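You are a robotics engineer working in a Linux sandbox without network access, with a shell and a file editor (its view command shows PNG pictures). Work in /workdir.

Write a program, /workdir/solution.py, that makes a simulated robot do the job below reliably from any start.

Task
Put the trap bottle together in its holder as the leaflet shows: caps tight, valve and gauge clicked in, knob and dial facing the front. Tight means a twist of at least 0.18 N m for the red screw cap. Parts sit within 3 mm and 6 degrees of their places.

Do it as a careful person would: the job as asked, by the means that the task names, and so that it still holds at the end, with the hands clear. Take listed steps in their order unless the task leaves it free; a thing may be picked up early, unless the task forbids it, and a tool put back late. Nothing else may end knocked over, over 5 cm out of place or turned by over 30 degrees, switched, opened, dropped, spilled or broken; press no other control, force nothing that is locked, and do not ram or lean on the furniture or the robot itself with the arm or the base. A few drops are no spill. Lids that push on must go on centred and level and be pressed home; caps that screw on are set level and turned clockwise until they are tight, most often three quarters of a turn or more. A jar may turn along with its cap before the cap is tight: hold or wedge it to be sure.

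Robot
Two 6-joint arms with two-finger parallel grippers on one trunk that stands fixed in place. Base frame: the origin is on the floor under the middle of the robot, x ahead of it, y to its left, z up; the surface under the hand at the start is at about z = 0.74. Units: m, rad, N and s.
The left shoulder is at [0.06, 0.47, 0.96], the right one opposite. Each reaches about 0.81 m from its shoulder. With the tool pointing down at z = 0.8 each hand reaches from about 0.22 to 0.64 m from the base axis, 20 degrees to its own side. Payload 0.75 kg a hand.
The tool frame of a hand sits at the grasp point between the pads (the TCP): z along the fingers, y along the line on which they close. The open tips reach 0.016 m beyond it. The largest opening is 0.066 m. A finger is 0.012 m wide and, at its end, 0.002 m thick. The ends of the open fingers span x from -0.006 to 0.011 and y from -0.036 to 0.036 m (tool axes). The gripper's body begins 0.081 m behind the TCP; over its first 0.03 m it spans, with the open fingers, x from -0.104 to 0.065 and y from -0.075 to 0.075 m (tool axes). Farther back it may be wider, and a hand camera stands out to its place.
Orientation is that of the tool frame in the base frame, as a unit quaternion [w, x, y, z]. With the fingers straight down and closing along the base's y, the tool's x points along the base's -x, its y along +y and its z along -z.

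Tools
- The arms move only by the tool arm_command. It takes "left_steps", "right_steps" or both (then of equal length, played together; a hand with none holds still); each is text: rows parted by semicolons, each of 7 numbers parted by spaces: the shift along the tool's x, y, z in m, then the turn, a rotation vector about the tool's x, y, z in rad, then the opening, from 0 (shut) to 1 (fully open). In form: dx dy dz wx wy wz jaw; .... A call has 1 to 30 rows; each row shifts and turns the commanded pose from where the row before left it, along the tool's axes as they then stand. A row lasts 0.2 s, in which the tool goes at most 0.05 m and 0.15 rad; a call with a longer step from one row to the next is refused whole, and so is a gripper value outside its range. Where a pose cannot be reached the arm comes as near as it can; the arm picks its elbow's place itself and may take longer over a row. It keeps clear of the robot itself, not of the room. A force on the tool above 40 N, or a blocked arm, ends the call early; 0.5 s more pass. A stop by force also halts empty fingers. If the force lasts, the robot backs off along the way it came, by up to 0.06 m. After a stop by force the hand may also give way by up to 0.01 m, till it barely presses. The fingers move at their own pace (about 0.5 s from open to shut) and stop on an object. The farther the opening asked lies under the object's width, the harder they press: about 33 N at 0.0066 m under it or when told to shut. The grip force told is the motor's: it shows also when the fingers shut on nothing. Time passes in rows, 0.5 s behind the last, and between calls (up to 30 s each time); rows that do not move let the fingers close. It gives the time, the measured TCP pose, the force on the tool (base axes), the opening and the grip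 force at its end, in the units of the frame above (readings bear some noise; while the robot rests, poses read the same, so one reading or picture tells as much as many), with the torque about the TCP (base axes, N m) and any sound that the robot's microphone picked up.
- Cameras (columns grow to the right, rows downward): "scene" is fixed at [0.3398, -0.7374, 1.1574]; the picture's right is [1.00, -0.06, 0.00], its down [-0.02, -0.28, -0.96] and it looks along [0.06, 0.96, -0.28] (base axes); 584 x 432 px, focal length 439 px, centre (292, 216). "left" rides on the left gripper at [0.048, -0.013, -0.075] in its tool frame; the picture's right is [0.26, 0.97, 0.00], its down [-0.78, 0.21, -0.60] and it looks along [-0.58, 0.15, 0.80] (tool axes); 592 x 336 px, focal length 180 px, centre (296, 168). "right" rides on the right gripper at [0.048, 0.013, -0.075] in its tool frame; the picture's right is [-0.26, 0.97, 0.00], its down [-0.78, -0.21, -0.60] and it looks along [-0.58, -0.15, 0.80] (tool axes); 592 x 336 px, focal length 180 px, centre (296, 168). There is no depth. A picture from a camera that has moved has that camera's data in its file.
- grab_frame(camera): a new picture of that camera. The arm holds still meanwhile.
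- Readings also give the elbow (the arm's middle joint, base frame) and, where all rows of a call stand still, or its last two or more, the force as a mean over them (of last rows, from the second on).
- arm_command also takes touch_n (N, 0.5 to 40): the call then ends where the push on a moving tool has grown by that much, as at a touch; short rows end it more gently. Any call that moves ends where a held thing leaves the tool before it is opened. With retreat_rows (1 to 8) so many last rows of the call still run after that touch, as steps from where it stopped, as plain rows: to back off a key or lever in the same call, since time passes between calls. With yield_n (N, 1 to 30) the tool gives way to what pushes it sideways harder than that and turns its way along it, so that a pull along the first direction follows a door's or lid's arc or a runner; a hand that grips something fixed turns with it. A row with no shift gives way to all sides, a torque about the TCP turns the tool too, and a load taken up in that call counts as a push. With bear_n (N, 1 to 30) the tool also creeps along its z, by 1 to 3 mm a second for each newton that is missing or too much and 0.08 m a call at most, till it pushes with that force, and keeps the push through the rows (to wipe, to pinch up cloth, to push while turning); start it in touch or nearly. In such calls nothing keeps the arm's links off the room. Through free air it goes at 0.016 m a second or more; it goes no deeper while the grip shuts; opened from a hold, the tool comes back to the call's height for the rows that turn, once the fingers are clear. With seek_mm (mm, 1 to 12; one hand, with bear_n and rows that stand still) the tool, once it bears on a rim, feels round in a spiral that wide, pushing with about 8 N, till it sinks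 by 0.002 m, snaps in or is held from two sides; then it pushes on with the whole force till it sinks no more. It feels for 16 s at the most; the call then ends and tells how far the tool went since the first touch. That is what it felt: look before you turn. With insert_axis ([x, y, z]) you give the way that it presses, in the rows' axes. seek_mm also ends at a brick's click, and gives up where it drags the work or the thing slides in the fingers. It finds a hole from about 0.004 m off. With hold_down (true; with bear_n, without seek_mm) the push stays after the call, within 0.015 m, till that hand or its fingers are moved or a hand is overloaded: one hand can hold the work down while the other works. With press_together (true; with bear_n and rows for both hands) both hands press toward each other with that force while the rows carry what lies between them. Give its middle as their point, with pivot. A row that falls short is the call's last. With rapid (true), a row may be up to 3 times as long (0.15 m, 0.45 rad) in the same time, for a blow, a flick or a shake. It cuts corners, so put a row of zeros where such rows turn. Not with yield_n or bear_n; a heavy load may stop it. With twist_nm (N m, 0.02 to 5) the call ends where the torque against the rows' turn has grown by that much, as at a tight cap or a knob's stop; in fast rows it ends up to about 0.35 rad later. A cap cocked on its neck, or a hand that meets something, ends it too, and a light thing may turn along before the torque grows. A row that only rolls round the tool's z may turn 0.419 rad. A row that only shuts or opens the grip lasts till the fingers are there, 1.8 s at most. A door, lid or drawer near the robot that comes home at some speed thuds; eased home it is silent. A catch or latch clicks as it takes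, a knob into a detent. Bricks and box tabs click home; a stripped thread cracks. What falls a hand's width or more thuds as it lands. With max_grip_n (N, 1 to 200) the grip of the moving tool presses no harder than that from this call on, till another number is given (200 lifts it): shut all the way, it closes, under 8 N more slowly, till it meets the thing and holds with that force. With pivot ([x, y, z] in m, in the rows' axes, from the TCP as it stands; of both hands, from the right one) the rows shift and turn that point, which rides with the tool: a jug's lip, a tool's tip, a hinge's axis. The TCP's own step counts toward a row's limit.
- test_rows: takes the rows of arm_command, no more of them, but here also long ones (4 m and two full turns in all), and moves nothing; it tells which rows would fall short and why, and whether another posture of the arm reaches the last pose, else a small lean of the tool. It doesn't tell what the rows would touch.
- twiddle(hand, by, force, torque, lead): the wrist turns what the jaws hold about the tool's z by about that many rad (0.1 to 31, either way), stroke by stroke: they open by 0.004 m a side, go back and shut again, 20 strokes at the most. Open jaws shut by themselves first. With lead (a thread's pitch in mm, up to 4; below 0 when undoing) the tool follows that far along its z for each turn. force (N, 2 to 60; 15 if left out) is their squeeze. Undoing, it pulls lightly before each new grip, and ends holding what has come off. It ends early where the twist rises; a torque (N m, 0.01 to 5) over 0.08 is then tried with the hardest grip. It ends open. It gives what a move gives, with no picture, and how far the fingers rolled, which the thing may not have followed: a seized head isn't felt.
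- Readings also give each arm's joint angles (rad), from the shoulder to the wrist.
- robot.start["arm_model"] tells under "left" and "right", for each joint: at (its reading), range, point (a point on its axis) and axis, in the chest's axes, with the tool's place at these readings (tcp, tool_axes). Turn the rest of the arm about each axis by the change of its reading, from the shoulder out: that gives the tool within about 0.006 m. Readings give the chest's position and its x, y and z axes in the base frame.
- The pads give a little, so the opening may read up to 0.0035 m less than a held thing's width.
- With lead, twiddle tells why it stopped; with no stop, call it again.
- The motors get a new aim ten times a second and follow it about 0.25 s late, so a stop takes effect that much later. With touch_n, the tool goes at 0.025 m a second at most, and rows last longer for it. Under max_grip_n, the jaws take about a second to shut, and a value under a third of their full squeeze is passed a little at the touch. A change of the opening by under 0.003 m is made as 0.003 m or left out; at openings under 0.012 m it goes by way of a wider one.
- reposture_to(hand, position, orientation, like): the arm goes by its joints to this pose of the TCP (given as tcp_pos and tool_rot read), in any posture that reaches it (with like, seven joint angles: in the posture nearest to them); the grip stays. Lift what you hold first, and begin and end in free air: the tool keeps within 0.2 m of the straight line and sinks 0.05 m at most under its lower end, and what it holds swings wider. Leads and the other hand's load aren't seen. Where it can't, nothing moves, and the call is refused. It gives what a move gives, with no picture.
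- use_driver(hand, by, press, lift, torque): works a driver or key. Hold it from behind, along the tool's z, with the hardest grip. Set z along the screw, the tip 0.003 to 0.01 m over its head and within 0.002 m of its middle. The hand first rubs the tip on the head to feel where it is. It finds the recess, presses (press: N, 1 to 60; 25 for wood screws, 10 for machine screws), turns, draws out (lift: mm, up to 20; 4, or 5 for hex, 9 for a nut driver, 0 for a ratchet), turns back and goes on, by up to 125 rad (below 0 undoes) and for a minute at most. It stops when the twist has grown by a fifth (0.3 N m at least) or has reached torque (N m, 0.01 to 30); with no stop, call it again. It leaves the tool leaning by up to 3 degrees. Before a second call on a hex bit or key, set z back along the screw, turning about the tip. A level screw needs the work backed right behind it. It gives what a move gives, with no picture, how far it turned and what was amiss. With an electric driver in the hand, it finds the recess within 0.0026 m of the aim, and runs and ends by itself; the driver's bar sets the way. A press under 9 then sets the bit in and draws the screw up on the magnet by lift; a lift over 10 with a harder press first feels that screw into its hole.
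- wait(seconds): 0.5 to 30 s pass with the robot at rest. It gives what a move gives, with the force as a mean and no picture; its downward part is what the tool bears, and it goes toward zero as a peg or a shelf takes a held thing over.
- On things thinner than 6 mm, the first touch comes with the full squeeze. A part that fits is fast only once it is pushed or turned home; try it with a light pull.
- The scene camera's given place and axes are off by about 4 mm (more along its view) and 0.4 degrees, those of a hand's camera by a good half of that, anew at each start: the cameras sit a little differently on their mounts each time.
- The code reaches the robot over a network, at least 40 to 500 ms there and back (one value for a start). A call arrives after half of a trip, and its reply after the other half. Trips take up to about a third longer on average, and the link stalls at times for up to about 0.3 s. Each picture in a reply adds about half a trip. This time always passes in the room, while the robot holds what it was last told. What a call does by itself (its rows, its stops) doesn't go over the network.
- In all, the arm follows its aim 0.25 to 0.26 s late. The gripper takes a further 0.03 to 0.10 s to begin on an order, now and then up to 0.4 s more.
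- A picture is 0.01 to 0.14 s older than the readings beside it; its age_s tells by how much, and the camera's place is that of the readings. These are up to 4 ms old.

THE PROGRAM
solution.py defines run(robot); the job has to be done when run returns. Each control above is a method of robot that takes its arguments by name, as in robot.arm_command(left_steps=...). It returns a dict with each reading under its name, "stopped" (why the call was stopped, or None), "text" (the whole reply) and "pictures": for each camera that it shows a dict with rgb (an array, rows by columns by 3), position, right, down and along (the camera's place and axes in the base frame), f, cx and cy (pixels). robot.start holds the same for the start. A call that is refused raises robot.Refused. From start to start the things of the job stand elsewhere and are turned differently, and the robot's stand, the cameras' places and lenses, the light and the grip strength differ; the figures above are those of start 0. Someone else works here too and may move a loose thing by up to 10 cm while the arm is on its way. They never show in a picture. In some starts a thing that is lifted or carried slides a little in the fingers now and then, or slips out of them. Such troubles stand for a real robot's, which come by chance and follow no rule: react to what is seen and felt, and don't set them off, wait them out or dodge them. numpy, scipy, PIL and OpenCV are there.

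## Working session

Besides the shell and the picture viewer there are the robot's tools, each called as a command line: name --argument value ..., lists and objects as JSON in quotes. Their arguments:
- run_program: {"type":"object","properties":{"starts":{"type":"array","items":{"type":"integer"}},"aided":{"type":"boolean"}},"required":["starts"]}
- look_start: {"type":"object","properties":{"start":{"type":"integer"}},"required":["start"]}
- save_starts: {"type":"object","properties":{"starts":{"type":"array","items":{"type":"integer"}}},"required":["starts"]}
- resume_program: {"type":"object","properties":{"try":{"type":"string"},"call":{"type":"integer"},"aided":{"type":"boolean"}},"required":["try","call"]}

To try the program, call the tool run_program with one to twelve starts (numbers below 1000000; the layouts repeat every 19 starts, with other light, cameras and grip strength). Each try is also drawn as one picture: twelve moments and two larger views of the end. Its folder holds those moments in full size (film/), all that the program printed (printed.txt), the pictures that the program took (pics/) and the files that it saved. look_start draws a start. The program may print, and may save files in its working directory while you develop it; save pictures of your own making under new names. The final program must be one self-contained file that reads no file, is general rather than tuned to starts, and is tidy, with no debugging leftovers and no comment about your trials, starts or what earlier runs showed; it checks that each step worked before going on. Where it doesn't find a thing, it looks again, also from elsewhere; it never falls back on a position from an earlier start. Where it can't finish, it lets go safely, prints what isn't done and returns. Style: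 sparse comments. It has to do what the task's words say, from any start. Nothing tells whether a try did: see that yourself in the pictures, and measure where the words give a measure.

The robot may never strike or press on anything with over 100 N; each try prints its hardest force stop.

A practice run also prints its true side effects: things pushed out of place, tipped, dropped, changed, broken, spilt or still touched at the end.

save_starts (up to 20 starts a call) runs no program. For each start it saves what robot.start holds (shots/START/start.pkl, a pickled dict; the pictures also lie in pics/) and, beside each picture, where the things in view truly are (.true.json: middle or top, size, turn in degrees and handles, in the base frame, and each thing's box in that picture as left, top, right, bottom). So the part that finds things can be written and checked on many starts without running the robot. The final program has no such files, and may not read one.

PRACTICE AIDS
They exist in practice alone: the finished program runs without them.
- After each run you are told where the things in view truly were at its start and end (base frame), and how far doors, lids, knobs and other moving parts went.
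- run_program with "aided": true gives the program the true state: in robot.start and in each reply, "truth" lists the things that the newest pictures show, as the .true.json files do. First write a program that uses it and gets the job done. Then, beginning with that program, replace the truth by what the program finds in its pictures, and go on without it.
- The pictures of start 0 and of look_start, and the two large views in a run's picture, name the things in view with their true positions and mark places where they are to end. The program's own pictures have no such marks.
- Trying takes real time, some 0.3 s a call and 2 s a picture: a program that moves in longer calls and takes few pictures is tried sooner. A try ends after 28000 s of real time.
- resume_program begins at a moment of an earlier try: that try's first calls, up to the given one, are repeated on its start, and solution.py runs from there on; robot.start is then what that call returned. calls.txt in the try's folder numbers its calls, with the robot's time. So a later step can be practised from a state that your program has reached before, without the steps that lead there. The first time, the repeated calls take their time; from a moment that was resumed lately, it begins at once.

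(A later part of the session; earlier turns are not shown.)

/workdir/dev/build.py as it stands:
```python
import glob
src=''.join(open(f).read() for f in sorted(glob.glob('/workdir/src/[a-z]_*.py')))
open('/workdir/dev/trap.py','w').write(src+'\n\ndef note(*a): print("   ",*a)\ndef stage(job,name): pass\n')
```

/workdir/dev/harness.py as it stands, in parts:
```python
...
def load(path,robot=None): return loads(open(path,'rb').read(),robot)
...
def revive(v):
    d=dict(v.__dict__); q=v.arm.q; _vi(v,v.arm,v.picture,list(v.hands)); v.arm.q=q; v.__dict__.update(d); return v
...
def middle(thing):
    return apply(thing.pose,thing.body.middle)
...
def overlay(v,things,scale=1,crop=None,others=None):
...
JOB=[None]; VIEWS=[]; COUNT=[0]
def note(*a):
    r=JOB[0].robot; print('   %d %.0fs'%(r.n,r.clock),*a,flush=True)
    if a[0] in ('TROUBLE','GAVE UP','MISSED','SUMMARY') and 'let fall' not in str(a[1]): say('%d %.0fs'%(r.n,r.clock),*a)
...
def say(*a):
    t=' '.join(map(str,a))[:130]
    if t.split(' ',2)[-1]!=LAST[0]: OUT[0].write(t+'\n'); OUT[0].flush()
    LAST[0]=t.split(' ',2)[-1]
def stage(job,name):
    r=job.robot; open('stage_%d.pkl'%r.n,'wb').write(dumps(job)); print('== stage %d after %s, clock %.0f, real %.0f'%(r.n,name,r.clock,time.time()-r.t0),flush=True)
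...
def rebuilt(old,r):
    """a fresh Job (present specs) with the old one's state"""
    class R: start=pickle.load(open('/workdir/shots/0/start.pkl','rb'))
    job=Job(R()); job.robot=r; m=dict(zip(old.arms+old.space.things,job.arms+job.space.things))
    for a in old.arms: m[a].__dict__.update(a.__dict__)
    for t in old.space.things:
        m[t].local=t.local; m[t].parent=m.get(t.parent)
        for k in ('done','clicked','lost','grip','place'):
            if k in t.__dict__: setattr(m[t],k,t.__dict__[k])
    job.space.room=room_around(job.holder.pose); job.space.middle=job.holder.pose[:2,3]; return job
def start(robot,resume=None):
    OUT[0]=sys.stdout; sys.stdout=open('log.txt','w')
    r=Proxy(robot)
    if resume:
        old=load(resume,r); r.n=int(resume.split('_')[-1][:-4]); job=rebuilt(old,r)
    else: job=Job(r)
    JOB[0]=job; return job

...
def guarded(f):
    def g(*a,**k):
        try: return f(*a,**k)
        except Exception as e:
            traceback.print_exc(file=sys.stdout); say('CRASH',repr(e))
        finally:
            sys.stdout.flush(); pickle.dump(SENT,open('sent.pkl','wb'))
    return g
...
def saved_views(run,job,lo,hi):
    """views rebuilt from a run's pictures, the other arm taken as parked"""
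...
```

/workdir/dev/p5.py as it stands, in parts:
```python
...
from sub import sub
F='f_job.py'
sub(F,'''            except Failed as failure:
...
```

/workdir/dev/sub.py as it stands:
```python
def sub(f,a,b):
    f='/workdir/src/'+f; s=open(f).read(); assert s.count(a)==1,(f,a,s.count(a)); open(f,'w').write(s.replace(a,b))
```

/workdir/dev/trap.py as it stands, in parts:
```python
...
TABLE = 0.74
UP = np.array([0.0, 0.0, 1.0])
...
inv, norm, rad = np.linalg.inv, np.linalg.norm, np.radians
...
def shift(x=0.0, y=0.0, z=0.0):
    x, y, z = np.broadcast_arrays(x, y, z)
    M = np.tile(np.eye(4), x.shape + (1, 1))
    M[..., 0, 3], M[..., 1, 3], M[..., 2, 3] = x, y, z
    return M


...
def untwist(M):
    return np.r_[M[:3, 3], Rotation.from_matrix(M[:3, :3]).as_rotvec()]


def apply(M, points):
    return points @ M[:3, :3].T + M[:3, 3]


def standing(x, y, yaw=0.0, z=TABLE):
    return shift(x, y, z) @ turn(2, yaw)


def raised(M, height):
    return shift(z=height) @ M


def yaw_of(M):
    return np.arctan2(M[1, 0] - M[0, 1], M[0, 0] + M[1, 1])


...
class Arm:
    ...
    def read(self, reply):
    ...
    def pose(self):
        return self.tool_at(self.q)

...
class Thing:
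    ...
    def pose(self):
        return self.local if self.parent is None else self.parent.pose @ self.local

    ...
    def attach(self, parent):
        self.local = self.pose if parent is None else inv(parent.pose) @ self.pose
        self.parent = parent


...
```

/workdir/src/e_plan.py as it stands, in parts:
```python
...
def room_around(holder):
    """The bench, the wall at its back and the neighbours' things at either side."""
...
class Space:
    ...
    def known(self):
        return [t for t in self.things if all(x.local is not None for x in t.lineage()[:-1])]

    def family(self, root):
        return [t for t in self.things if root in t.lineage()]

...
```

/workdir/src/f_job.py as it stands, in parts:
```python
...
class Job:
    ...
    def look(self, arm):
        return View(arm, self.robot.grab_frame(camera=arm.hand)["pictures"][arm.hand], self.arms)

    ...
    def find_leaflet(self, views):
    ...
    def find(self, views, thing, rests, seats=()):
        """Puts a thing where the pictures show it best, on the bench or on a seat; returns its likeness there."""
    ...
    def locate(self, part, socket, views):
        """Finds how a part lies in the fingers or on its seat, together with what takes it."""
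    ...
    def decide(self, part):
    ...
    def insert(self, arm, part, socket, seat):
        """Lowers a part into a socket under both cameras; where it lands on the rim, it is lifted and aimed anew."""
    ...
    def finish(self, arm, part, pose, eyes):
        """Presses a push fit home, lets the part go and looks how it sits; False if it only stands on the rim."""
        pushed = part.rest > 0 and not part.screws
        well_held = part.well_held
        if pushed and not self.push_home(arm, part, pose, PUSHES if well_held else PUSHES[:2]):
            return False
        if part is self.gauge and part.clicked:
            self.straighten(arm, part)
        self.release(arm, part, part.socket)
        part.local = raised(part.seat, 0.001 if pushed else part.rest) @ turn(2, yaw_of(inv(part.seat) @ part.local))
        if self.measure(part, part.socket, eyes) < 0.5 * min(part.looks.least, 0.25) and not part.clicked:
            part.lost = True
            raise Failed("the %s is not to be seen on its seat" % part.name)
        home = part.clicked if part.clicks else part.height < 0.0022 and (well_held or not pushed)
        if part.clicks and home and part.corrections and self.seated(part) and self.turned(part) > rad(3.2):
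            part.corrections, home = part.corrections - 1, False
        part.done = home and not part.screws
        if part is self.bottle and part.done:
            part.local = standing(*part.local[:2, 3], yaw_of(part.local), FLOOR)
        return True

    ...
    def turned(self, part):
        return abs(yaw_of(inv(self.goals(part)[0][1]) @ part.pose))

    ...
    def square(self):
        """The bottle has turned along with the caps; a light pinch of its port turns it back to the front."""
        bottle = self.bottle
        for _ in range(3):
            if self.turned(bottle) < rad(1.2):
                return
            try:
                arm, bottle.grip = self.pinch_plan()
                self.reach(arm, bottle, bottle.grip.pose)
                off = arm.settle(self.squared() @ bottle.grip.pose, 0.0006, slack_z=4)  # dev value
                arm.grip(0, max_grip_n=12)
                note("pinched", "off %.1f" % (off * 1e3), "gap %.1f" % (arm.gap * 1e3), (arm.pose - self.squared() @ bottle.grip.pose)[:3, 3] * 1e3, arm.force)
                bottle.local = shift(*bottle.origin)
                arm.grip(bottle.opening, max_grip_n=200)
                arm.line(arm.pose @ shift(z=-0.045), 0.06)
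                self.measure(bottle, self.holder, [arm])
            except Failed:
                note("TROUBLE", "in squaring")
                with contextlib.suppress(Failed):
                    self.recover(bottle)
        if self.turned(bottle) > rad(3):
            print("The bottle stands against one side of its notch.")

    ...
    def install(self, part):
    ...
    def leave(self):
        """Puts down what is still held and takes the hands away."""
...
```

```bash
cd /workdir; tail -130 runs/047_start208/calls.txt | awk '{printf "%s%s ", $1, ($4=="grab_frame"?"G":"")}'; echo; ls runs/047_start208/pics/*.png | xargs -n1 basename | sed 's/.png//' | tail -32 | tr '\n' ' '; grep -n "locate gauge\|locate valve\|straighten" runs/046_start174/log.txt | cut -c1-200 | tail -8
```

```text
361 362 363 364 365 366 367 368 369 370 371 372 373 374 375 376 377 378 379 380 381 382 383 384 385 386 387 388G 389 390 391 392G 393 394G 395 396 397 398 399 400 401 402 403 404G 405 406G 407 408 409 410 411G 412G 413 414 415 416 417 418 419 420 421 422 423 424 425G 426G 427 428 429 430G 431 432G 433 434 435 436 437 438 439G 440 441G 442 443 444 445 446 447 448G 449G 450 451 452 453 454 455 456 457 458 459 460 461 462 463 464 465 466 467 468G 469G 470 471 472 473 474G 475 476G 477 478 479 480 481 482 483 484 485 486 487G 488 489 490 
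322_left 324_left 329_left 331_left 337_left 338_right 341_left 342_right 362_left 363_right 368_right 370_right 433_right 437_left 439_left 450_left 452_left 457_left 458_right 471_left 472_right 477_left 479_left 486_left 488_left 495_left 496_right 516_left 517_right 522_left 524_left 536_left 222:   480 848s straighten [ 1.7 -0.3  1. ] [-4.6 -2.9  0.7]
223:   482 850s straightened [0.9 0.3 0.8] [ 5.4  4.9 -0.1]
224:   487 854s locate gauge [[0.5, 247.26], [0.51, 251.57]] change [  0.6   0.1  -1.1   5.8   5.8 -49.1] off [  0.6   0.1  -0.1   5.8   5.8 -49.3]
228:   491 865s locate gauge [[0.42, 219.75]] change [  1.8  -0.    0.5   1.9 -26.4   5.5] off [  2.3   0.    0.4   7.1 -20.6 -43.9]
230:   493 868s locate gauge [[0.43, 259.87]] change [ -0.2  -0.1  -0.6   3.6 -13.2  -0.6] off [  2.2  -0.1  -0.2  10.3 -33.9 -44.5]
233:   502 884s straighten [ 0.4 -2.   1. ] [1.5 0.  5.2]
234:   507 890s straightened [-0.7 -1.8  1.2] [-0.3 -1.9  4.7]
235:   512 894s locate gauge [[0.41, 244.62], [0.57, 247.55]] change [ 1.  -0.2 -1.3 -4.4 -1.2  5.8] off [  1.   -0.2  -0.3  -4.4  -1.1 -17.8]
```

```bash
cd /workdir/dev; python - <<'E'
import re
s=open('harness.py').read()
s=s.replace("    job.space.room=room_around(job.holder.pose); job.space.middle","    job.space.room=room_around(job.holder.pose); job.space.middle")
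open('harness.py','w').write(s)
E
cat > t67.py <<'E'
from harness import *
class R: n=0; clock=0
job=rebuilt(load('/workdir/runs/048_start208/stage_476.pkl'),R()); JOB[0]=job
def yaws(): return [round(float(np.degrees(yaw_of(inv(job.holder.pose)@p.pose))),1) for p in (job.bottle,job.parts[5],job.gauge)]
print(yaws())
g=job.gauge
for lo,hi in ((516,517),):
    views=saved_views('047_start208',job,lo,hi)
    q={v.arm:v.hands[v.arm] for v in views}
    for v in views: v.hands=q
    for _ in range(3): job.locate(g,g.socket,views); print(yaws())
ims=[overlay(v,[job.parts[5],g],3,(apply(g.pose,0.01*UP),90),job.space.known()) for v in views]
for n in (522,524,536):
    views=saved_views('047_start208',job,n,n)
    if n==536: job.bottle.local=shift(*job.bottle.origin)
    job.locate(job.bottle,job.holder,views); print(n,yaws())
ims.append(overlay(views[0],job.space.family(job.holder),2,(apply(job.bottle.pose,0.06*UP),135),job.space.known()))
cv2.imwrite('/workdir/v/g6.png',np.hstack(ims)[...,::-1])
E
python t67.py | cut -c1-200
```

```text
[-2.5, -3.9, -4.8]
   0 0s locate gauge [[0.4, 248.27], [0.6, 246.56]] change [ -0.7  -0.1  -0.1   5.3   0.2 -11.4] off [ -0.3  -0.   -0.4  -3.2  11.6 -26.7]
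[-2.4, -4.4, -5.9]
   0 0s locate gauge [[0.4, 249.06], [0.59, 246.61]] change [-0.2  0.  -0.1  2.5 -1.5 -0.3] off [ -0.5  -0.   -0.5  -0.6  10.1 -27.1]
[-2.4, -4.4, -5.9]
   0 0s locate gauge [[0.4, 249.06], [0.59, 246.6]] change [-0.1 -0.  -0.1  0.4 -2.5 -1.8] off [ -0.6  -0.   -0.5  -0.3   7.6 -28.8]
[-2.4, -4.3, -5.9]
   0 0s locate bottle [[0.28, 427.78]] change [-0.3  0.1 -0.  -0.   0.   0.9] off [ -0.2   0.4   0.   -0.   -0.  -41.2]
522 [-2.4, -3.4, -6.5]
   0 0s locate bottle [[0.23, 597.24]] change [-0.3 -0.  -0.   0.  -0.   0.9] off [ -0.6   0.4   0.   -0.   -0.  -40.3]
524 [-2.3, -3.3, -6.3]
   0 0s locate bottle [[0.3, 522.02]] change [ -0.6   0.6  -0.   -0.    0.  -19.3] off [ -1.2   1.    0.   -0.    0.  -19.3]
536 [-1.1, -1.1, -5.3]
```

View /workdir/v/g6.png

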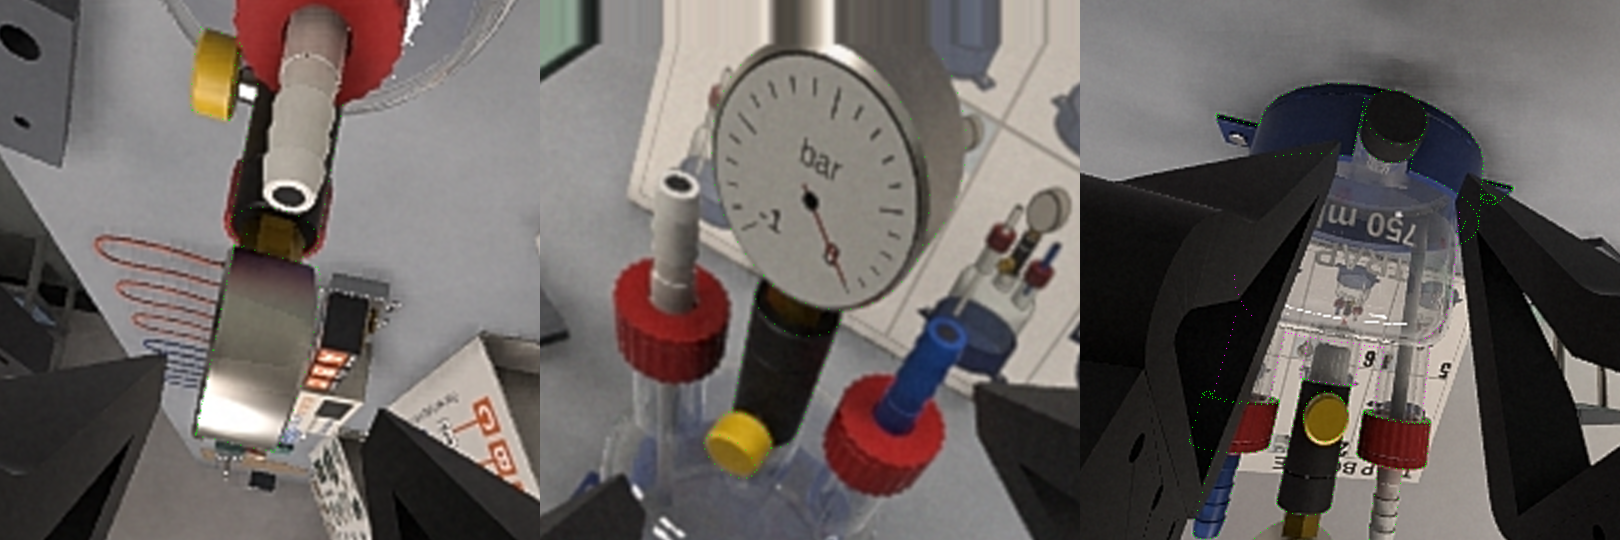

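```bash
cd /workdir; cat > /tmp/e5.py <<'E'
import sys,re; sys.path.insert(0,'/workdir/dev')
from sub import sub
sub('f_job.py','self.turned(part) > rad(3.2)','self.turned(part) > rad(2.5)')
sub('f_job.py','if self.turned(bottle) < rad(1.2):','if self.turned(bottle) < rad(1.0):')
E
python /tmp/e5.py; python dev/build.py
cat >> dev/harness.py <<'E'
def adopt(robot,stage_file,n=0,lost=('gauge',),near=None):
    """goes on in a try that was not logged, with the state of a logged one on the same start"""
    import glob
    job=start(robot,stage_file); job.robot.n=n
    if job.leaflet.local is None:
        old,views,_=load(glob.glob(os.path.dirname(stage_file)+'/survey_*.pkl')[0])
        m=dict(zip(old.arms,job.arms))
        for v in views: revive(v); v.arm=m[v.arm]; v.hands={m[a]:x for a,x in v.hands.items()}
        job.find_leaflet(views); del views
    if n:
        for a in job.arms:
            s=robot.start
            x=job.robot.reposture_to(hand=a.hand,position=list(s[a.hand+'_tcp_pos']),orientation=list(s[a.hand+'_tool_rot']))
            a.read(s); a.aim=a.q.copy(); a.read(x); a.jaw=a.gap
    for p in job.parts:
        if p.name in lost:
            p.attach(None); p.lost=True
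    return job
def go_on(job):
    for p in job.parts:
        if p.done: continue
        n=job.robot.n
        try: job.install(p); note('DONE',p.name); say('done',p.name,job.robot.n-n)
        except Exception as e:
            traceback.print_exc(file=sys.stdout); note('GAVE UP',p.name,repr(e)); break
    if all(p.done for p in job.parts): job.square(); stage(job,'square')
    job.leave()
    for a in job.arms: job.look(a)
go_on=guarded(go_on)
E
cat > solution.py <<'E'
import sys; sys.path.insert(0,'/workdir/dev')
from harness import *
def run(robot): go_on(adopt(robot,'/workdir/runs/048_start200/stage_454.pkl',454))
E
```

```text
(no output)
```

resume_program --try "047_start200" --call 454 --aided true

```text
start 200: the program ran to its end; ended at 917 s after 79 calls; force stops 0; side effects: none; picture: runs/049_start200/film.png
truly, at the start (base frame, m): three-neck bottle middle [0.461, -0.201, 0.81], turned 83.0 degrees; long dip tube middle [0.504, 0.153, 0.833], turned -107.0 degrees; short outlet tube middle [0.489, 0.103, 0.876], turned -107.0 degrees; red screw cap middle [0.347, 0.169, 0.749], turned -111.0 degrees; red screw cap middle [0.35, -0.018, 0.749], turned -177.0 degrees; vent valve middle [0.306, -0.135, 0.782], turned -72.0 degrees; vacuum gauge middle [0.334, -0.194, 0.789], turned -72.0 degrees; yellow vial middle [0.46, 0.665, 0.774], turned -90.0 degrees; blue vial middle [0.512, 0.665, 0.774], turned -90.0 degrees; red vial middle [0.564, 0.665, 0.774], turned -90.0 degrees; vial block middle [0.538, 0.665, 0.749], turned -90.0 degrees; tap block middle [0.538, 0.6, 0.749], turned -90.0 degrees; valve part block middle [0.448, 0.85, 0.749], turned -90.0 degrees; cartridge block middle [0.538, 0.535, 0.749],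 turned -90.0 degrees; green vial middle [0.616, 0.665, 0.774], turned -90.0 degrees; fitting block middle [0.325, -0.166, 0.753], turned -72.0 degrees
truly, at the end (base frame, m): three-neck bottle middle [0.468, -0.061, 0.816], turned -91.0 degrees; long dip tube middle [0.482, -0.025, 0.847], turned -31.0 degrees; short outlet tube middle [0.481, -0.099, 0.89], turned -91.0 degrees; red screw cap middle [0.482, -0.025, 0.883], turned 144.0 degrees; red screw cap middle [0.481, -0.099, 0.883], turned 50.0 degrees; vent valve middle [0.474, -0.062, 0.88], turned -89.0 degrees; vacuum gauge middle [0.481, -0.061, 0.936], turned -90.0 degrees; orange lead middle [0.359, -0.547, 0.743]; orange lead middle [0.359, -0.642, 0.743]; orange lead middle [0.359, -0.452, 0.743]; yellow vial middle [0.46, 0.665, 0.774], turned -90.0 degrees; orange plug middle [0.451, -0.571, 0.746], turned 90.0 degrees; orange plug middle [0.451, -0.524, 0.746], turned 90.0 degrees; orange plug middle [0.451, -0.619, 0.746], turned 90.0 degrees; orange plug middle [0.451, -0.476, 0.746], turned 90.0 degrees; orange plug middle [0.451, -0.666, 0.746], turned 90.0 degrees
done gauge 59
```

```bash
cd /workdir; cp solution.py dev/stub_adopt.py; cp dev/solution_v39.py solution.py; cut -c1-220 runs/049_start200/log.txt
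```

```text
   454 0s hunt leaflet [0.16, 0.44, 0.44, 0.44, 0.44, 0.44, 0.44, 0.44, 0.33, 0.4, 0.38] [  36.3  -53.6   -0.    -0.    -0.  -218.9]
   454 0s leaflet like 0.44 [-133.7  -53.6   -0.    -0.    -0.  -218.9]
   472 763s find gauge [0.13, 0.04, 0.02, 0.04, 0.06, 0.08, 0.04, 0.01, 0.19, 0.09, 0.2, 0.1, 0.22, 0.11, 0.2, 0.1, 0.32, 0.16, 0.18, 0.09, 0.17, 0.08, 0.2, 0.1]
   480 817s hunt gauge [0.01, 0.02, 0.02, 0.03, 0.02, 0.03, 0.02, 0.02, 0.04, 0.02, 0.03] [  -2.2   -2.7    9.1  291.6 -234.6  103.9]
   480 817s find gauge [0.02, 0.07, 0.07, 0.13, 0.05, 0.07, 0.04, 0.04, 0.19, 0.39, 0.39, 0.19, 0.39, 0.19, 0.39, 0.19]
         truth gauge: d[-1.1  1.3 -1. ] yaw -81/-80 tilt 74.4/75
== stage 480 after gauge, clock 817, real 219
   480 817s plan [('right', 'lean 40', 'valve', 'tilt 1')]
   483 852s confirm gauge like 0.31 own 0.31 moved [-1.  -0.   0.6 -9.5  5.3 18.1]
         truth gauge: d[-0.4  2.  -0.6] yaw -80/-80 tilt 73.8/75
   485 853s confirm gauge like 0.32 own 0.32 moved [ 0.4 -0.1 -0.5 -6.7 -3.6  4.6]
         truth gauge: d[-0.6  1.5 -0.7] yaw -80/-80 tilt 73.4/75
   492 860s inspect gauge like 0.31 gap 21.1 [0. 0. 0.]
         truth gauge: d[-0.8  2.  -0.1] yaw -80/-82 tilt 73.2/75
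== stage 492 after gauge, clock 860, real 270
   492 860s plan [('right', 'lean 40', 'valve', 'tilt 1')]
   494 865s inspect gauge like 0.36 gap 21.1 [0. 0. 0.]
         truth gauge: d[ 0.2  1.  -0.7] yaw -93/-93 tilt 2.4/3
   500 873s locate gauge [[0.54, 337.35], [0.45, 202.48]] change [ 0.4  0.   0.6 24.5  4.9 -6. ] off [ -0.8   1.   17.1  24.6   7.3 -10.9]
         truth gauge: d[-0.8  1.5 -0.3] yaw -93/-94 tilt 1.7/2 | valve: d[-1.8  1.1  0.3] yaw -93/-92 tilt 0.8/0
   503 877s lower gauge settled 0.4 to 5.0 [-0.6  1.3  5. ] [0.3 0.6 1.5]
   504 878s lower gauge settled 0.4 to -1.0 [-0.4  1.6  2.2] [-0.4 -0.3  5.2]
   505 879s press 6 sunk 0.2 [-0.3  1.7  2. ] [1.8 0.3 9.8]
   506 880s press 11 sunk 0.4 [-0.3  1.6  1.8] [-1.8 -1.4 14.1]
   507 882s press 16 sunk 0.5 [-0.4  1.3  1.7] [ 0.6  0.4 17.5]
      [508 883s]  heard: snap
   508 883s press 20 sunk 1.7 [-0.4  1.3  0.5] [ 1.3  1.3 22.4]
   509 884s straighten [1.4 0.8 1. ] [0.7 0.4 3.2]
   510 885s straightened [0.3 0.7 1.3] [ 5.6  4.2 -1.4]
   515 889s locate gauge [[0.49, 255.59], [0.57, 245.17]] change [ 1.1  0.1 -0.9 15.7 -7.3 14.8] off [ 1.1  0.1  0.1 15.6 -7.4  5.9]
         truth gauge: d[-1.2  0.9 -0.2] yaw -92/-93 tilt 1.5/0 | valve: d[-2.3  0.8 -0.6] yaw -92/-92 tilt 0.6/0
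== stage 515 after gauge, clock 889, real 339
   515 889s DONE gauge
   515 889s pinch 23 0.0
   519 900s locate bottle [[0.34, 357.86]] change [-0.2  0.2 -0.  -0.   0.   2.1] off [ -0.7   1.6  -0.    0.   -0.  -54.3]
         truth bottle: d[-1.6  2.1 -0.1] yaw -93/-94 tilt 0.2/0
   521 902s locate bottle [[0.27, 437.9]] change [-0.2 -0.   0.  -0.  -0.   1.2] off [ -0.8   1.6  -0.    0.   -0.  -53. ]
         truth bottle: d[-1.6  2.1 -0. ] yaw -93/-94 tilt 0.2/0
   525 908s pinched off 0.6 gap 23.8 [-0.4 -0.1  0.2] [ 1.3  3.6 -1.3]
   528 910s locate bottle [[0.36, 420.94]] change [ 0.6  0.1  0.  -0.   0.  -6.8] off [-0.2  1.7 -0.  -0.   0.  -6.8]
         truth bottle: d[-1.2  1.3  0.1] yaw -91/-91 tilt 0.2/0
== stage 528 after square, clock 910, real 369
```

```bash
cd /workdir; cat > solution.py <<'E'
import sys; sys.path.insert(0,'/workdir/dev')
from harness import *
def run(robot): go_on(adopt(robot,'/workdir/runs/048_start204/stage_458.pkl',443))
E
ls runs/048_start204/stage_458.pkl
```

```text
runs/048_start204/stage_458.pkl
```

resume_program --try "047_start204" --call 443 --aided true

```text
start 204: the program ran to its end; ended at 1262 s after 212 calls; force stops 0; side effects: none; picture: runs/050_start204/film.png
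truly, at the start (base frame, m): three-neck bottle middle [0.51, -0.131, 0.81], turned -84.0 degrees; long dip tube middle [0.477, 0.282, 0.833], turned -101.0 degrees; short outlet tube middle [0.467, 0.231, 0.876], turned -101.0 degrees; red screw cap middle [0.348, 0.222, 0.749], turned -65.0 degrees; red screw cap middle [0.319, 0.118, 0.749], turned -84.0 degrees; vent valve middle [0.321, -0.124, 0.782], turned -71.0 degrees; vacuum gauge middle [0.35, -0.183, 0.789], turned -71.0 degrees; fitting block middle [0.34, -0.155, 0.753], turned -71.0 degrees; orange lead middle [0.359, -0.352, 0.743]; orange plug middle [0.451, -0.329, 0.746], turned 90.0 degrees; tube stand middle [0.472, 0.256, 0.806], turned -101.0 degrees; orange plug middle [0.451, -0.376, 0.746], turned 90.0 degrees; orange plug middle [0.451, -0.424, 0.746], turned 90.0 degrees; orange lead middle [0.359, -0.447, 0.743]
truly, at the end (base frame, m): three-neck bottle middle [0.468, 0.039, 0.816], turned -90.0 degrees; long dip tube middle [0.481, 0.076, 0.847], turned -59.0 degrees; short outlet tube middle [0.481, 0.002, 0.89], turned -40.0 degrees; red screw cap middle [0.481, 0.076, 0.883], turned -30.0 degrees; red screw cap middle [0.481, 0.002, 0.883], turned 153.0 degrees; vent valve middle [0.473, 0.039, 0.88], turned -93.0 degrees; vacuum gauge middle [0.481, 0.039, 0.936], turned -93.0 degrees; orange lead middle [0.359, -0.542, 0.743]; orange lead middle [0.359, -0.447, 0.743]; orange plug middle [0.451, -0.566, 0.746], turned 90.0 degrees; orange plug middle [0.451, -0.519, 0.746], turned 90.0 degrees; orange plug middle [0.451, -0.471, 0.746], turned 90.0 degrees; orange plug middle [0.451, -0.424, 0.746], turned 90.0 degrees; orange lead middle [0.359, -0.352, 0.743]; cartridge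 block middle [0.538, 0.635, 0.749], turned -90.0 degrees; orange plug middle [0.451, -0.376, 0.746], turned 90.0 degrees
476 1010s TROUBLE the hand has met something beside the gauge
done gauge 190
```

```bash
cd /workdir; cp dev/solution_v39.py solution.py; cut -c1-200 runs/050_start204/log.txt
```

```text
   443 0s hunt leaflet [0.29, 0.46, 0.46, 0.46, 0.46, 0.46, 0.46, 0.46, 0.46, 0.46, 0.46] [24.6 -0.4  0.   0.1 -0.  77.2]
   443 0s leaflet like 0.46 [-145.4   -0.4    0.     0.1   -0.    77.2]
   461 909s hunt gauge [0.07, 0.13, 0.13, 0.12, 0.08, 0.13, 0.09, 0.13, 0.12, 0.12, 0.04] [  -4.4    4.4    8.5 -337.8 -286.7  193.6]
   461 909s hunt gauge [0.0, 0.05, 0.08, 0.08, 0.05, 0.08, 0.07, 0.08, 0.04, 0.08, 0.08] [  -0.9   -5.2   15.2  440.  -279.4  119.5]
   461 909s find gauge [0.07, 0.03, 0.04, 0.1, 0.05, 0.07, 0.13, 0.08, 0.32, 0.16, 0.16, 0.33, 0.34, 0.17, 0.16, 0.34, 0.32, 0.16, 0.16, 0.33, 0.16, 0.34, 0.17, 0.34]
   469 966s hunt gauge [0.06, 0.13, 0.13, 0.08, 0.12, 0.13, 0.08, 0.13, 0.12, 0.09, 0.13] [  -4.4    4.4    8.5 -332.4 -281.5  186.1]
   469 966s hunt gauge [0.02, 0.06, 0.05, 0.02, 0.03, 0.04, 0.02, 0.03, 0.02, 0.03, 0.02] [  -2.7   -4.9   11.5  367.  -226.5   99.6]
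   469 966s find gauge [0.1, 0.15, 0.04, 0.09, 0.05, 0.08, 0.13, 0.06, 0.18, 0.34, 0.18, 0.33, 0.35, 0.18, 0.35, 0.18, 0.35, 0.18, 0.19, 0.37, 0.18, 0.34, 0.19, 0.37]
         truth gauge: d[-3.5  2.8 -0.9] yaw 68/38 tilt 81.0/80
== stage 469 after gauge, clock 966, real 216
   469 966s plan [('right', 'lean 50', 'block', 'tilt 0'), ('right', 'lean 50', 'valve', 'tilt 0')]
   472 1004s confirm gauge like 0.38 own 0.38 moved [ 0.6  0.8 -0.3 -3.5  4.5  8. ]
         truth gauge: d[-2.7  3.7 -1. ] yaw 69/38 tilt 81.1/80
   474 1006s confirm gauge like 0.41 own 0.41 moved [ -0.5  -0.1   0.4 -10.3  -2.8  11.2]
         truth gauge: d[-2.7  3.3 -0.4] yaw 70/38 tilt 80.6/80
   476 1010s TROUBLE the hand has met something beside the gauge
== stage 476 after gauge, clock 1010, real 258
   481 1017s plan [('right', 'lean 50', 'block', 'tilt 0'), ('right', 'lean 50', 'valve', 'tilt 0')]
   484 1020s confirm gauge like 0.38 own 0.38 moved [ 0.2  0.2 -0.5  8.9 12.6 -4.8]
         truth gauge: d[-2.7  3.8 -0.9] yaw 69/38 tilt 81.4/80
   486 1022s confirm gauge like 0.38 own 0.38 moved [ -0.1  -0.1   0.5  -6.4 -11.5   9. ]
         truth gauge: d[-2.7  3.3 -0.5] yaw 70/38 tilt 80.7/80
   496 1036s inspect gauge like 0.41 gap 46.4 [0. 0. 0.]
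         truth gauge: d[-0.8  2.2  1.4] yaw 71/40 tilt 80.3/80
== stage 496 after gauge, clock 1036, real 288
   496 1036s plan [('right', 'lean 50', 'block', 'tilt 0'), ('right', 'lean 50', 'valve', 'tilt 0')]
   498 1043s inspect gauge like 0.38 gap 46.4 [0. 0. 0.]
         truth gauge: d[-2.7  6.3  2.6] yaw 110/109 tilt 0.6/1
   506 1056s locate gauge [[0.53, 281.87], [0.37, 157.46]] change [ -0.9  -2.4  -2.5 -13.8   0.6 -16.4] off [   0.8    0.5   17.1    7.7   -3.  3119.3]
         truth gauge: d[-2.6  3.7  0.1] yaw 109/108 tilt 0.3/0 | block: d[-3.   3.7 -0. ] yaw -70/-71 tilt 0.0/0
   509 1059s locate gauge [[0.51, 277.01], [0.39, 158.52]] change [ 0.   0.   0.4 -1.4  0.7 -3.2] off [   0.9    0.2   17.1   -0.7   -5.3 3141.4]
         truth gauge: d[-2.8  3.8  0.1] yaw 110/110 tilt 0.2/0 | block: d[-3.1  3.5 -0. ] yaw -70/-71 tilt 0.0/0
   519 1073s lower gauge settled 0.6 to 4.0 [ 0.4 -0.3  1.5] [-1.4 -3.2  2.1]
   520 1074s lower gauge settled 0.6 to -2.0 [1.8 1.5 1.5] [-3.2  0.1 11.7]
   525 1079s locate gauge [[0.62, 308.48], [0.54, 179.52]] change [  0.7   0.2   0.4 -19.2  12.9   0.2] off [  0.7   0.2   0.4 -19.2  12.9   0.2]
         truth gauge: d[-2.2  4.3  0.4] yaw 110/110 tilt 1.3/0 | block: d[-3.   3.6 -0. ] yaw -70/-71 tilt 0.0/0
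== stage 525 after gauge, clock 1079, real 362
   525 1079s plan [('right', 'lean 50', 'valve', 'tilt 0')]
   529 1091s confirm gauge like 0.44 own 0.35 moved [-0.6  0.4  0.   0.3 -3.5  8.9]
         truth gauge: d[-3.   4.5  0.4] yaw 110/110 tilt 1.2/0
   531 1094s confirm gauge like 0.40 own 0.31 moved [ -0.6  -0.5  -0.   -1.7  -0.6 -23.9]
         truth gauge: d[-3.4  3.8  0.4] yaw 109/110 tilt 1.3/0
   536 1101s inspect gauge like 0.31 gap 21.1 [0. 0. 0.]
         truth gauge: d[-2.   4.  -0.1] yaw 109/109 tilt 1.7/1
== stage 536 after gauge, clock 1101, real 388
   536 1101s plan [('right', 'lean 50', 'valve', 'tilt 0')]
   539 1112s inspect gauge like 0.35 gap 21.1 [0. 0. 0.]
         truth gauge: d[-4.9  4.3 -1.1] yaw -91/-91 tilt 1.0/2
   545 1121s locate gauge [[0.51, 338.6], [0.38, 221.01]] change [ 1.8 -3.5  1.1  0.9 14.8 65.2] off [ 1.4 -1.2 18.8 -1.1  9.6 46.7]
         truth gauge: d[-4.7  5.1 -0.3] yaw -92/-92 tilt 0.5/1 | valve: d[-4.9  5.  -0.5] yaw -94/-95 tilt 0.5/1
   550 1127s locate gauge [[0.54, 338.73], [0.37, 210.93]] change [  0.3  -1.3  -0.1 -21.4   0.1   8.3] off [  1.   -0.   16.1 -26.5  -4.7  -8.9]
         truth gauge: d[-4.9  5.8 -0. ] yaw -95/-95 tilt 2.3/2 | valve: d[-5.1  4.8 -0.4] yaw -95/-95 tilt 0.9/1
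   553 1133s lower gauge settled 0.5 to 5.0 [ 0.9  1.6 11.6] [0.1 0.3 5.1]
   556 1134s locate gauge [[0.54, 338.69], [0.42, 208.91]] change [-0.   2.5 -0.1 33.7  0.4  4.8] off [ -0.6   4.   18.2  28.    4.9 -13.1]
         truth gauge: d[-4.5  5.   0.1] yaw -96/-96 tilt 1.6/2 | valve: d[-4.9  4.3 -0.4] yaw -95/-95 tilt 0.7/0
   562 1141s locate gauge [[0.52, 338.62], [0.4, 210.75]] change [ 0.2 -0.1  0.   2.5  3.6  3.5] off [ 0.6  2.1 18.1  2.4  1.5 -8.3]
         truth gauge: d[-4.4  5.3 -0. ] yaw -96/-96 tilt 0.8/1 | valve: d[-5.   4.3 -0.5] yaw -95/-95 tilt 0.9/0
   568 1150s lower gauge settled 0.3 to 5.0 [ 1.6 -0.4 11.5] [ 0.5 -0.8  4. ]
   571 1151s locate gauge [[0.52, 338.44], [0.41, 211.43]] change [ -0.   -0.2   0.1 -23.1  -2.2  -7.5] off [ -0.1   0.5  19.6 -26.4  -5.9 -22.5]
         truth gauge: d[-4.4  4.8  0.4] yaw -96/-96 tilt 1.6/1 | valve: d[-4.8  4.3 -0.5] yaw -95/-95 tilt 0.8/0
   579 1162s lower gauge settled 0.4 to 5.0 [-1.3  0.7 11.5] [-0.5 -0.7  6.7]
   583 1165s locate gauge [[0.57, 338.5], [0.42, 211.47]] change [-0.3 -0.8  0.1 -7.7 -9.4  2.4] off [ -0.8   0.1  18.3 -10.2  -9.6  -7.4]
         truth gauge: d[-4.1  5.1  0. ] yaw -95/-95 tilt 1.1/2 | valve: d[-4.9  4.1 -0.7] yaw -95/-95 tilt 0.4/0
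   593 1178s lower gauge settled 1.0 to 5.0 [ 1.5  0.4 11.6] [2.1 0.4 4.5]
   598 1182s locate gauge [[0.56, 338.4], [0.42, 211.14]] change [-0.3  0.4 -0.2  8.5  4.3 -3.7] off [ -0.6   1.9  17.3   5.5   6.8 -14.5]
         truth gauge: d[-4.9  4.7  0.1] yaw -96/-96 tilt 0.4/2 | valve: d[-4.9  4.2 -0.6] yaw -95/-95 tilt 0.4/0
   601 1185s locate gauge [[0.54, 338.38], [0.38, 213.57]] change [ 0.2 -0.  -0.2 -4.   3.5  5.3] off [ 1.2  1.  18.1 -3.4  1.5 -4.6]
         truth gauge: d[-4.3  4.7  0.2] yaw -95/-95 tilt 0.5/2 | valve: d[-5.   4.4 -0.3] yaw -95/-95 tilt 0.6/0
   611 1198s lower gauge settled 0.9 to 5.0 [ 0.4 -0.3 11.4] [ 0.7 -0.2  3.7]
   614 1200s locate gauge [[0.57, 338.63], [0.39, 211.85]] change [ 0.1 -0.1  0.3 -5.2 -2.4 -9.3] off [  0.5   2.   16.7  -5.1  -5.6 -25.1]
         truth gauge: d[-4.6  4.6 -0.4] yaw -96/-96 tilt 1.0/2 | valve: d[-5.1  4.2 -0.5] yaw -95/-95 tilt 0.6/0
   619 1208s lower gauge settled 0.5 to 5.0 [-0.   2.4  9.1] [0.4 1.1 2.1]
   620 1209s lower gauge settled 0.5 to -1.0 [-0.2  2.7  2.5] [0.2 0.3 1.9]
   621 1210s press 6 sunk 0.5 [-0.3  2.9  2.1] [2.7 2.  7.7]
   622 1212s press 11 sunk 1.1 [-0.6  2.5  1.5] [ 2.8  2.6 12.6]
   623 1214s press 16 sunk 1.4 [-0.6  2.4  1.1] [ 2.1  1.3 16.3]
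      [624 1215s]  heard: snap
   624 1215s press 20 sunk 2.0 [-0.7  2.   0.5] [-2.3 -0.7 18.5]
   625 1216s straighten [1.8 2.3 1. ] [-2.5 -3.4  1.5]
   630 1222s straightened [-1.   0.3  1.5] [-0.6  2.1  2.1]
   635 1227s locate gauge [[0.45, 248.22], [0.48, 248.39]] change [  1.4   0.   -0.7  -0.2 -18.9   5.4] off [  1.4  -0.    0.3  -0.3 -18.9  -2.5]
         truth gauge: d[-4.4  5.5  0.2] yaw -95/-95 tilt 1.4/0 | valve: d[-4.   5.2 -0.5] yaw -95/-95 tilt 0.3/0
== stage 635 after gauge, clock 1227, real 671
   635 1227s DONE gauge
   635 1227s pinch 23 0.0
   639 1238s locate bottle [[0.36, 327.74]] change [  0.2   0.1   0.   -0.    0.  -10.7] off [  0.3   1.    0.   -0.   -0.  -47.8]
         truth bottle: d[-5.1  5.2  0.3] yaw -92/-93 tilt 0.1/0
   641 1240s locate bottle [[0.29, 424.51]] change [ 0.2  0.3  0.  -0.   0.   4.4] off [  0.4   1.3   0.   -0.   -0.  -43.4]
         truth bottle: d[-4.9  5.6  0.7] yaw -92/-93 tilt 0.1/0
   647 1250s pinched off 0.5 gap 23.8 [-1.4  1.1 -1. ] [ 1.7 -2.7 -1.2]
   650 1253s locate bottle [[0.29, 381.31]] change [-0.1 -0.2  0.  -0.   0.  -5.1] off [ 0.4  1.1  0.  -0.   0.  -5.1]
         truth bottle: d[-4.9  5.2  0.9] yaw -90/-90 tilt 0.1/0
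== stage 650 after square, clock 1253, real 710
```

```bash
cd /workdir; python dev/build.py; cat > dev/t68.py <<'E'
from harness import *
from multiprocessing import Pool
trap.note=lambda *a:None
class R: n=0; clock=0
def one(f):
    old,views,part=load('/workdir/runs/'+f)
    job=rebuilt(old,R()); JOB[0]=job
    m=dict(zip(old.arms,job.arms))
    for v in views: revive(v); v.arm=m[v.arm]; v.hands={m[a]:x for a,x in v.hands.items()}
    p=[x for x in job.parts if x.name==part[0].name][0]; was=p.pose.copy(); t0=time.time()
    if '048' in f: job.leaflet.local=job.holder.pose@standing(-0.1337,-0.0536,-0.219,0)
    s=job.find(views,p,p.looks.rests,[(p.socket,p.seat),(p.store,p.place)])
    try: job.decide(p); plan='plan ok'
    except Failed as e: plan=str(e)
    return '%s %s %.2f diff %s %s %.0fs'%(f,p.name,s,untwist(inv(was)@p.pose)*1e3,plan,time.time()-t0)
fs='048_start200/search_505.pkl 031_start102/search_803.pkl 031_start104/search_785.pkl 031_start104/search_898.pkl 031_start107/search_843.pkl 031_start95/search_985.pkl 042_start160/search_434.pkl 031_start110/search_760.pkl'.split()
with Pool(2) as p:
    for r in p.imap(one,fs): print(r,flush=True)
E
cd dev; time OMP_NUM_THREADS=1 timeout 400 python t68.py 2>&1 | tail -12; cd ..; python dev/final.py /workdir/dev/solution_v40.py; awk 'length>120{print FILENAME": "FNR": "length}' dev/solution_v40.py; python -m pyflakes dev/solution_v40.py 2>&1 | head; grep -n "note(\|stage(\|# dev" dev/solution_v40.py | head
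```

```text
048_start200/search_505.pkl gauge 0.37 diff [ -0.    0.3   0.  -21.8 -19.7 184.9] no way to bring the gauge to its place 62s
031_start102/search_803.pkl gauge 0.41 diff [-0.1  0.2  0.1 -3.6 -0.3 -3.6] plan ok 30s
031_start104/search_785.pkl gauge 0.36 diff [   0.2   15.2   62.4 2664.1    1.     0.8] no way to bring the gauge to its place 71s
031_start104/search_898.pkl gauge 0.38 diff [ -0.4  -0.   -0.2   5.7  11.2 -80. ] no way to bring the gauge to its place 51s
031_start107/search_843.pkl gauge 0.42 diff [ 0.1  0.2 -0.   6.  -2.5 -0.7] plan ok 31s
031_start95/search_985.pkl gauge 0.34 diff [ 0.1  0.1  0.   1.8 -1.9 -0.2] no way to bring the gauge to its place 66s
042_start160/search_434.pkl valve 0.61 diff [ 0.  0.  0.  0. -0.  0.] plan ok 7s
031_start110/search_760.pkl valve 0.54 diff [ 0.   0.1 -0.   2.6 -0.7 -0.8] plan ok 8s
unused in match_blue {'things'}
unused in places {'score'}
unused in edges {'eye'}
long lines [922] 1889 lines
dev/solution_v40.py: 922: 123
python3.13: No module named pyflakes
real	3m2.141s
user	5m23.088s
sys	0m6.659s
```

```bash
cd /workdir; cat > dev/t69.py <<'E'
from harness import *
from multiprocessing import Pool
class R: n=0; clock=0
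def one(f):
    old,views,part=load('/workdir/runs/'+f); del views
    job=rebuilt(old,R()); JOB[0]=job
    p=job.gauge; was=p.pose.copy()
    if '048' in f: job.leaflet.local=job.holder.pose@standing(-0.1337,-0.0536,-0.219,0)
    out=[f,'low %.1f'%((p.lowest-TABLE)*1e3),'rel',(middle(p)-job.holder.pose[:3,3])*1e3,'valve',job.parts[5].parent and job.parts[5].parent.name]
    trap.note=lambda *a:out.append(a[1:])
    for dz in (0,TABLE-p.lowest):
        p.local=raised(was,dz)
        try: job.decide(p)
        except Failed as e: out.append('none')
    return ' '.join(map(str,out))
fs='048_start200/search_505.pkl 031_start104/search_785.pkl 031_start104/search_898.pkl 031_start95/search_985.pkl'.split()
with Pool(2) as p:
    for r in p.imap(one,fs): print(r,flush=True)
E
cd dev; time OMP_NUM_THREADS=1 timeout 300 python t69.py 2>&1 | tail -12; grep -n "gauge" ../runs/031_start104/log.txt | cut -c1-170 | tail -32 | head -22;  grep -n "gauge" ../runs/031_start95/log.txt | cut -c1-170 | tail -12 | head -8
```

```text
048_start200/search_505.pkl low -4.6 rel [ 168.4 -292.5    7.4] valve bottle ([('right', 'lean 90', None, 'tilt 90'), ('right', 'lean 45', 'valve', 'tilt 1')],) ([('right', 'lean 70', 'valve', 'tilt 1')],)
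031_start104/search_785.pkl low -3.0 rel [-48.6 -76.6   8.5] valve bottle ([('right', 'lean 77', None, 'tilt 90'), ('left', 'lean 55', 'valve', 'tilt 1')],) ([('left', 'lean 59', 'valve', 'tilt 1')],)
031_start104/search_898.pkl low -1.5 rel [  75.3 -267.8    8. ] valve bottle ([('right', 'lean 90', None, 'tilt 90'), ('right', 'lean 59', 'valve', 'tilt 0')],) ([('right', 'lean 90', None, 'tilt 90'), ('right', 'lean 59', 'valve', 'tilt 0')],)
031_start95/search_985.pkl low 0.7 rel [ -64.5 -385.9   11.8] valve bottle none none
388:   898 1851s hunt gauge [0.03, 0.07, 0.07, 0.08, 0.08, 0.08, 0.05, 0.07, 0.07, 0.04, 0.07] [  -9.4   -5.9   34.   304.1 -438.5    9.5]
389:   898 1851s find gauge [0.34, 0.07, 0.07, 0.17, 0.15, 0.14, 0.06, 0.08]
390:         truth gauge: d[ 3.1  1.6 -1.9] yaw 174/175 tilt 90.2/90
391:== stage 898 after gauge, clock 1851, real 3014
393:   901 1860s confirm gauge like 0.36 own 0.36 moved [ -0.5   0.5  -0.1  10.9 -11.5 -25. ]
394:         truth gauge: d[ 2.8  1.7 -2.6] yaw 173/175 tilt 90.8/90
395:   903 1862s confirm gauge like 0.37 own 0.37 moved [ -0.3  -0.   -0.8 -17.9  -4.6 -50.2]
396:         truth gauge: d[ 2.5  2.5 -3. ] yaw 169/175 tilt 91.0/90
397:   913 1875s inspect gauge like 0.27 gap 47.5 [0. 0. 0.]
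398:         truth gauge: d[ 2.5  2.5 -4.3] yaw 169/176 tilt 91.1/90
399:== stage 913 after gauge, clock 1875, real 3042
401:   915 1880s inspect gauge like 0.25 gap 47.5 [0. 0. 0.]
402:         truth gauge: d[ 2.5  1.7 -3.7] yaw 111/112 tilt 91.2/90
403:== stage 919 after gauge, clock 1888, real 3059
405:   922 1894s confirm gauge like 0.39 own 0.39 moved [ -0.7   0.7  -0.6  22.7 -19.8  28.9]
406:         truth gauge: d[ 2.6  2.2 -1.8] yaw 113/113 tilt 91.1/90
407:   924 1897s confirm gauge like 0.42 own 0.42 moved [ -0.8   0.   -0.5   2.5   8.7 -12.6]
408:         truth gauge: d[ 3.1  2.3 -2.4] yaw 112/113 tilt 90.6/90
409:   933 1909s inspect gauge like 0.47 gap 46.0 [0. 0. 0.]
410:         truth gauge: d[ 3.   1.6 -3.4] yaw 113/113 tilt 90.2/90
411:== stage 933 after gauge, clock 1909, real 3086
413:   936 1919s inspect gauge like 0.39 gap 46.0 [0. 0. 0.]
389:   985 1771s TROUBLE no way to bring the gauge to its place
390:== stage 985 after gauge, clock 1771, real 2884
391:   985 1771s TROUBLE no way to bring the gauge to its place
392:== stage 985 after gauge, clock 1771, real 2885
393:   985 1771s TROUBLE no way to bring the gauge to its place
394:== stage 985 after gauge, clock 1771, real 2886
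395:   985 1771s TROUBLE no way to bring the gauge to its place
396:== stage 985 after gauge, clock 1771, real 2886
real	0m4.162s
user	0m6.926s
sys	0m0.151s
```

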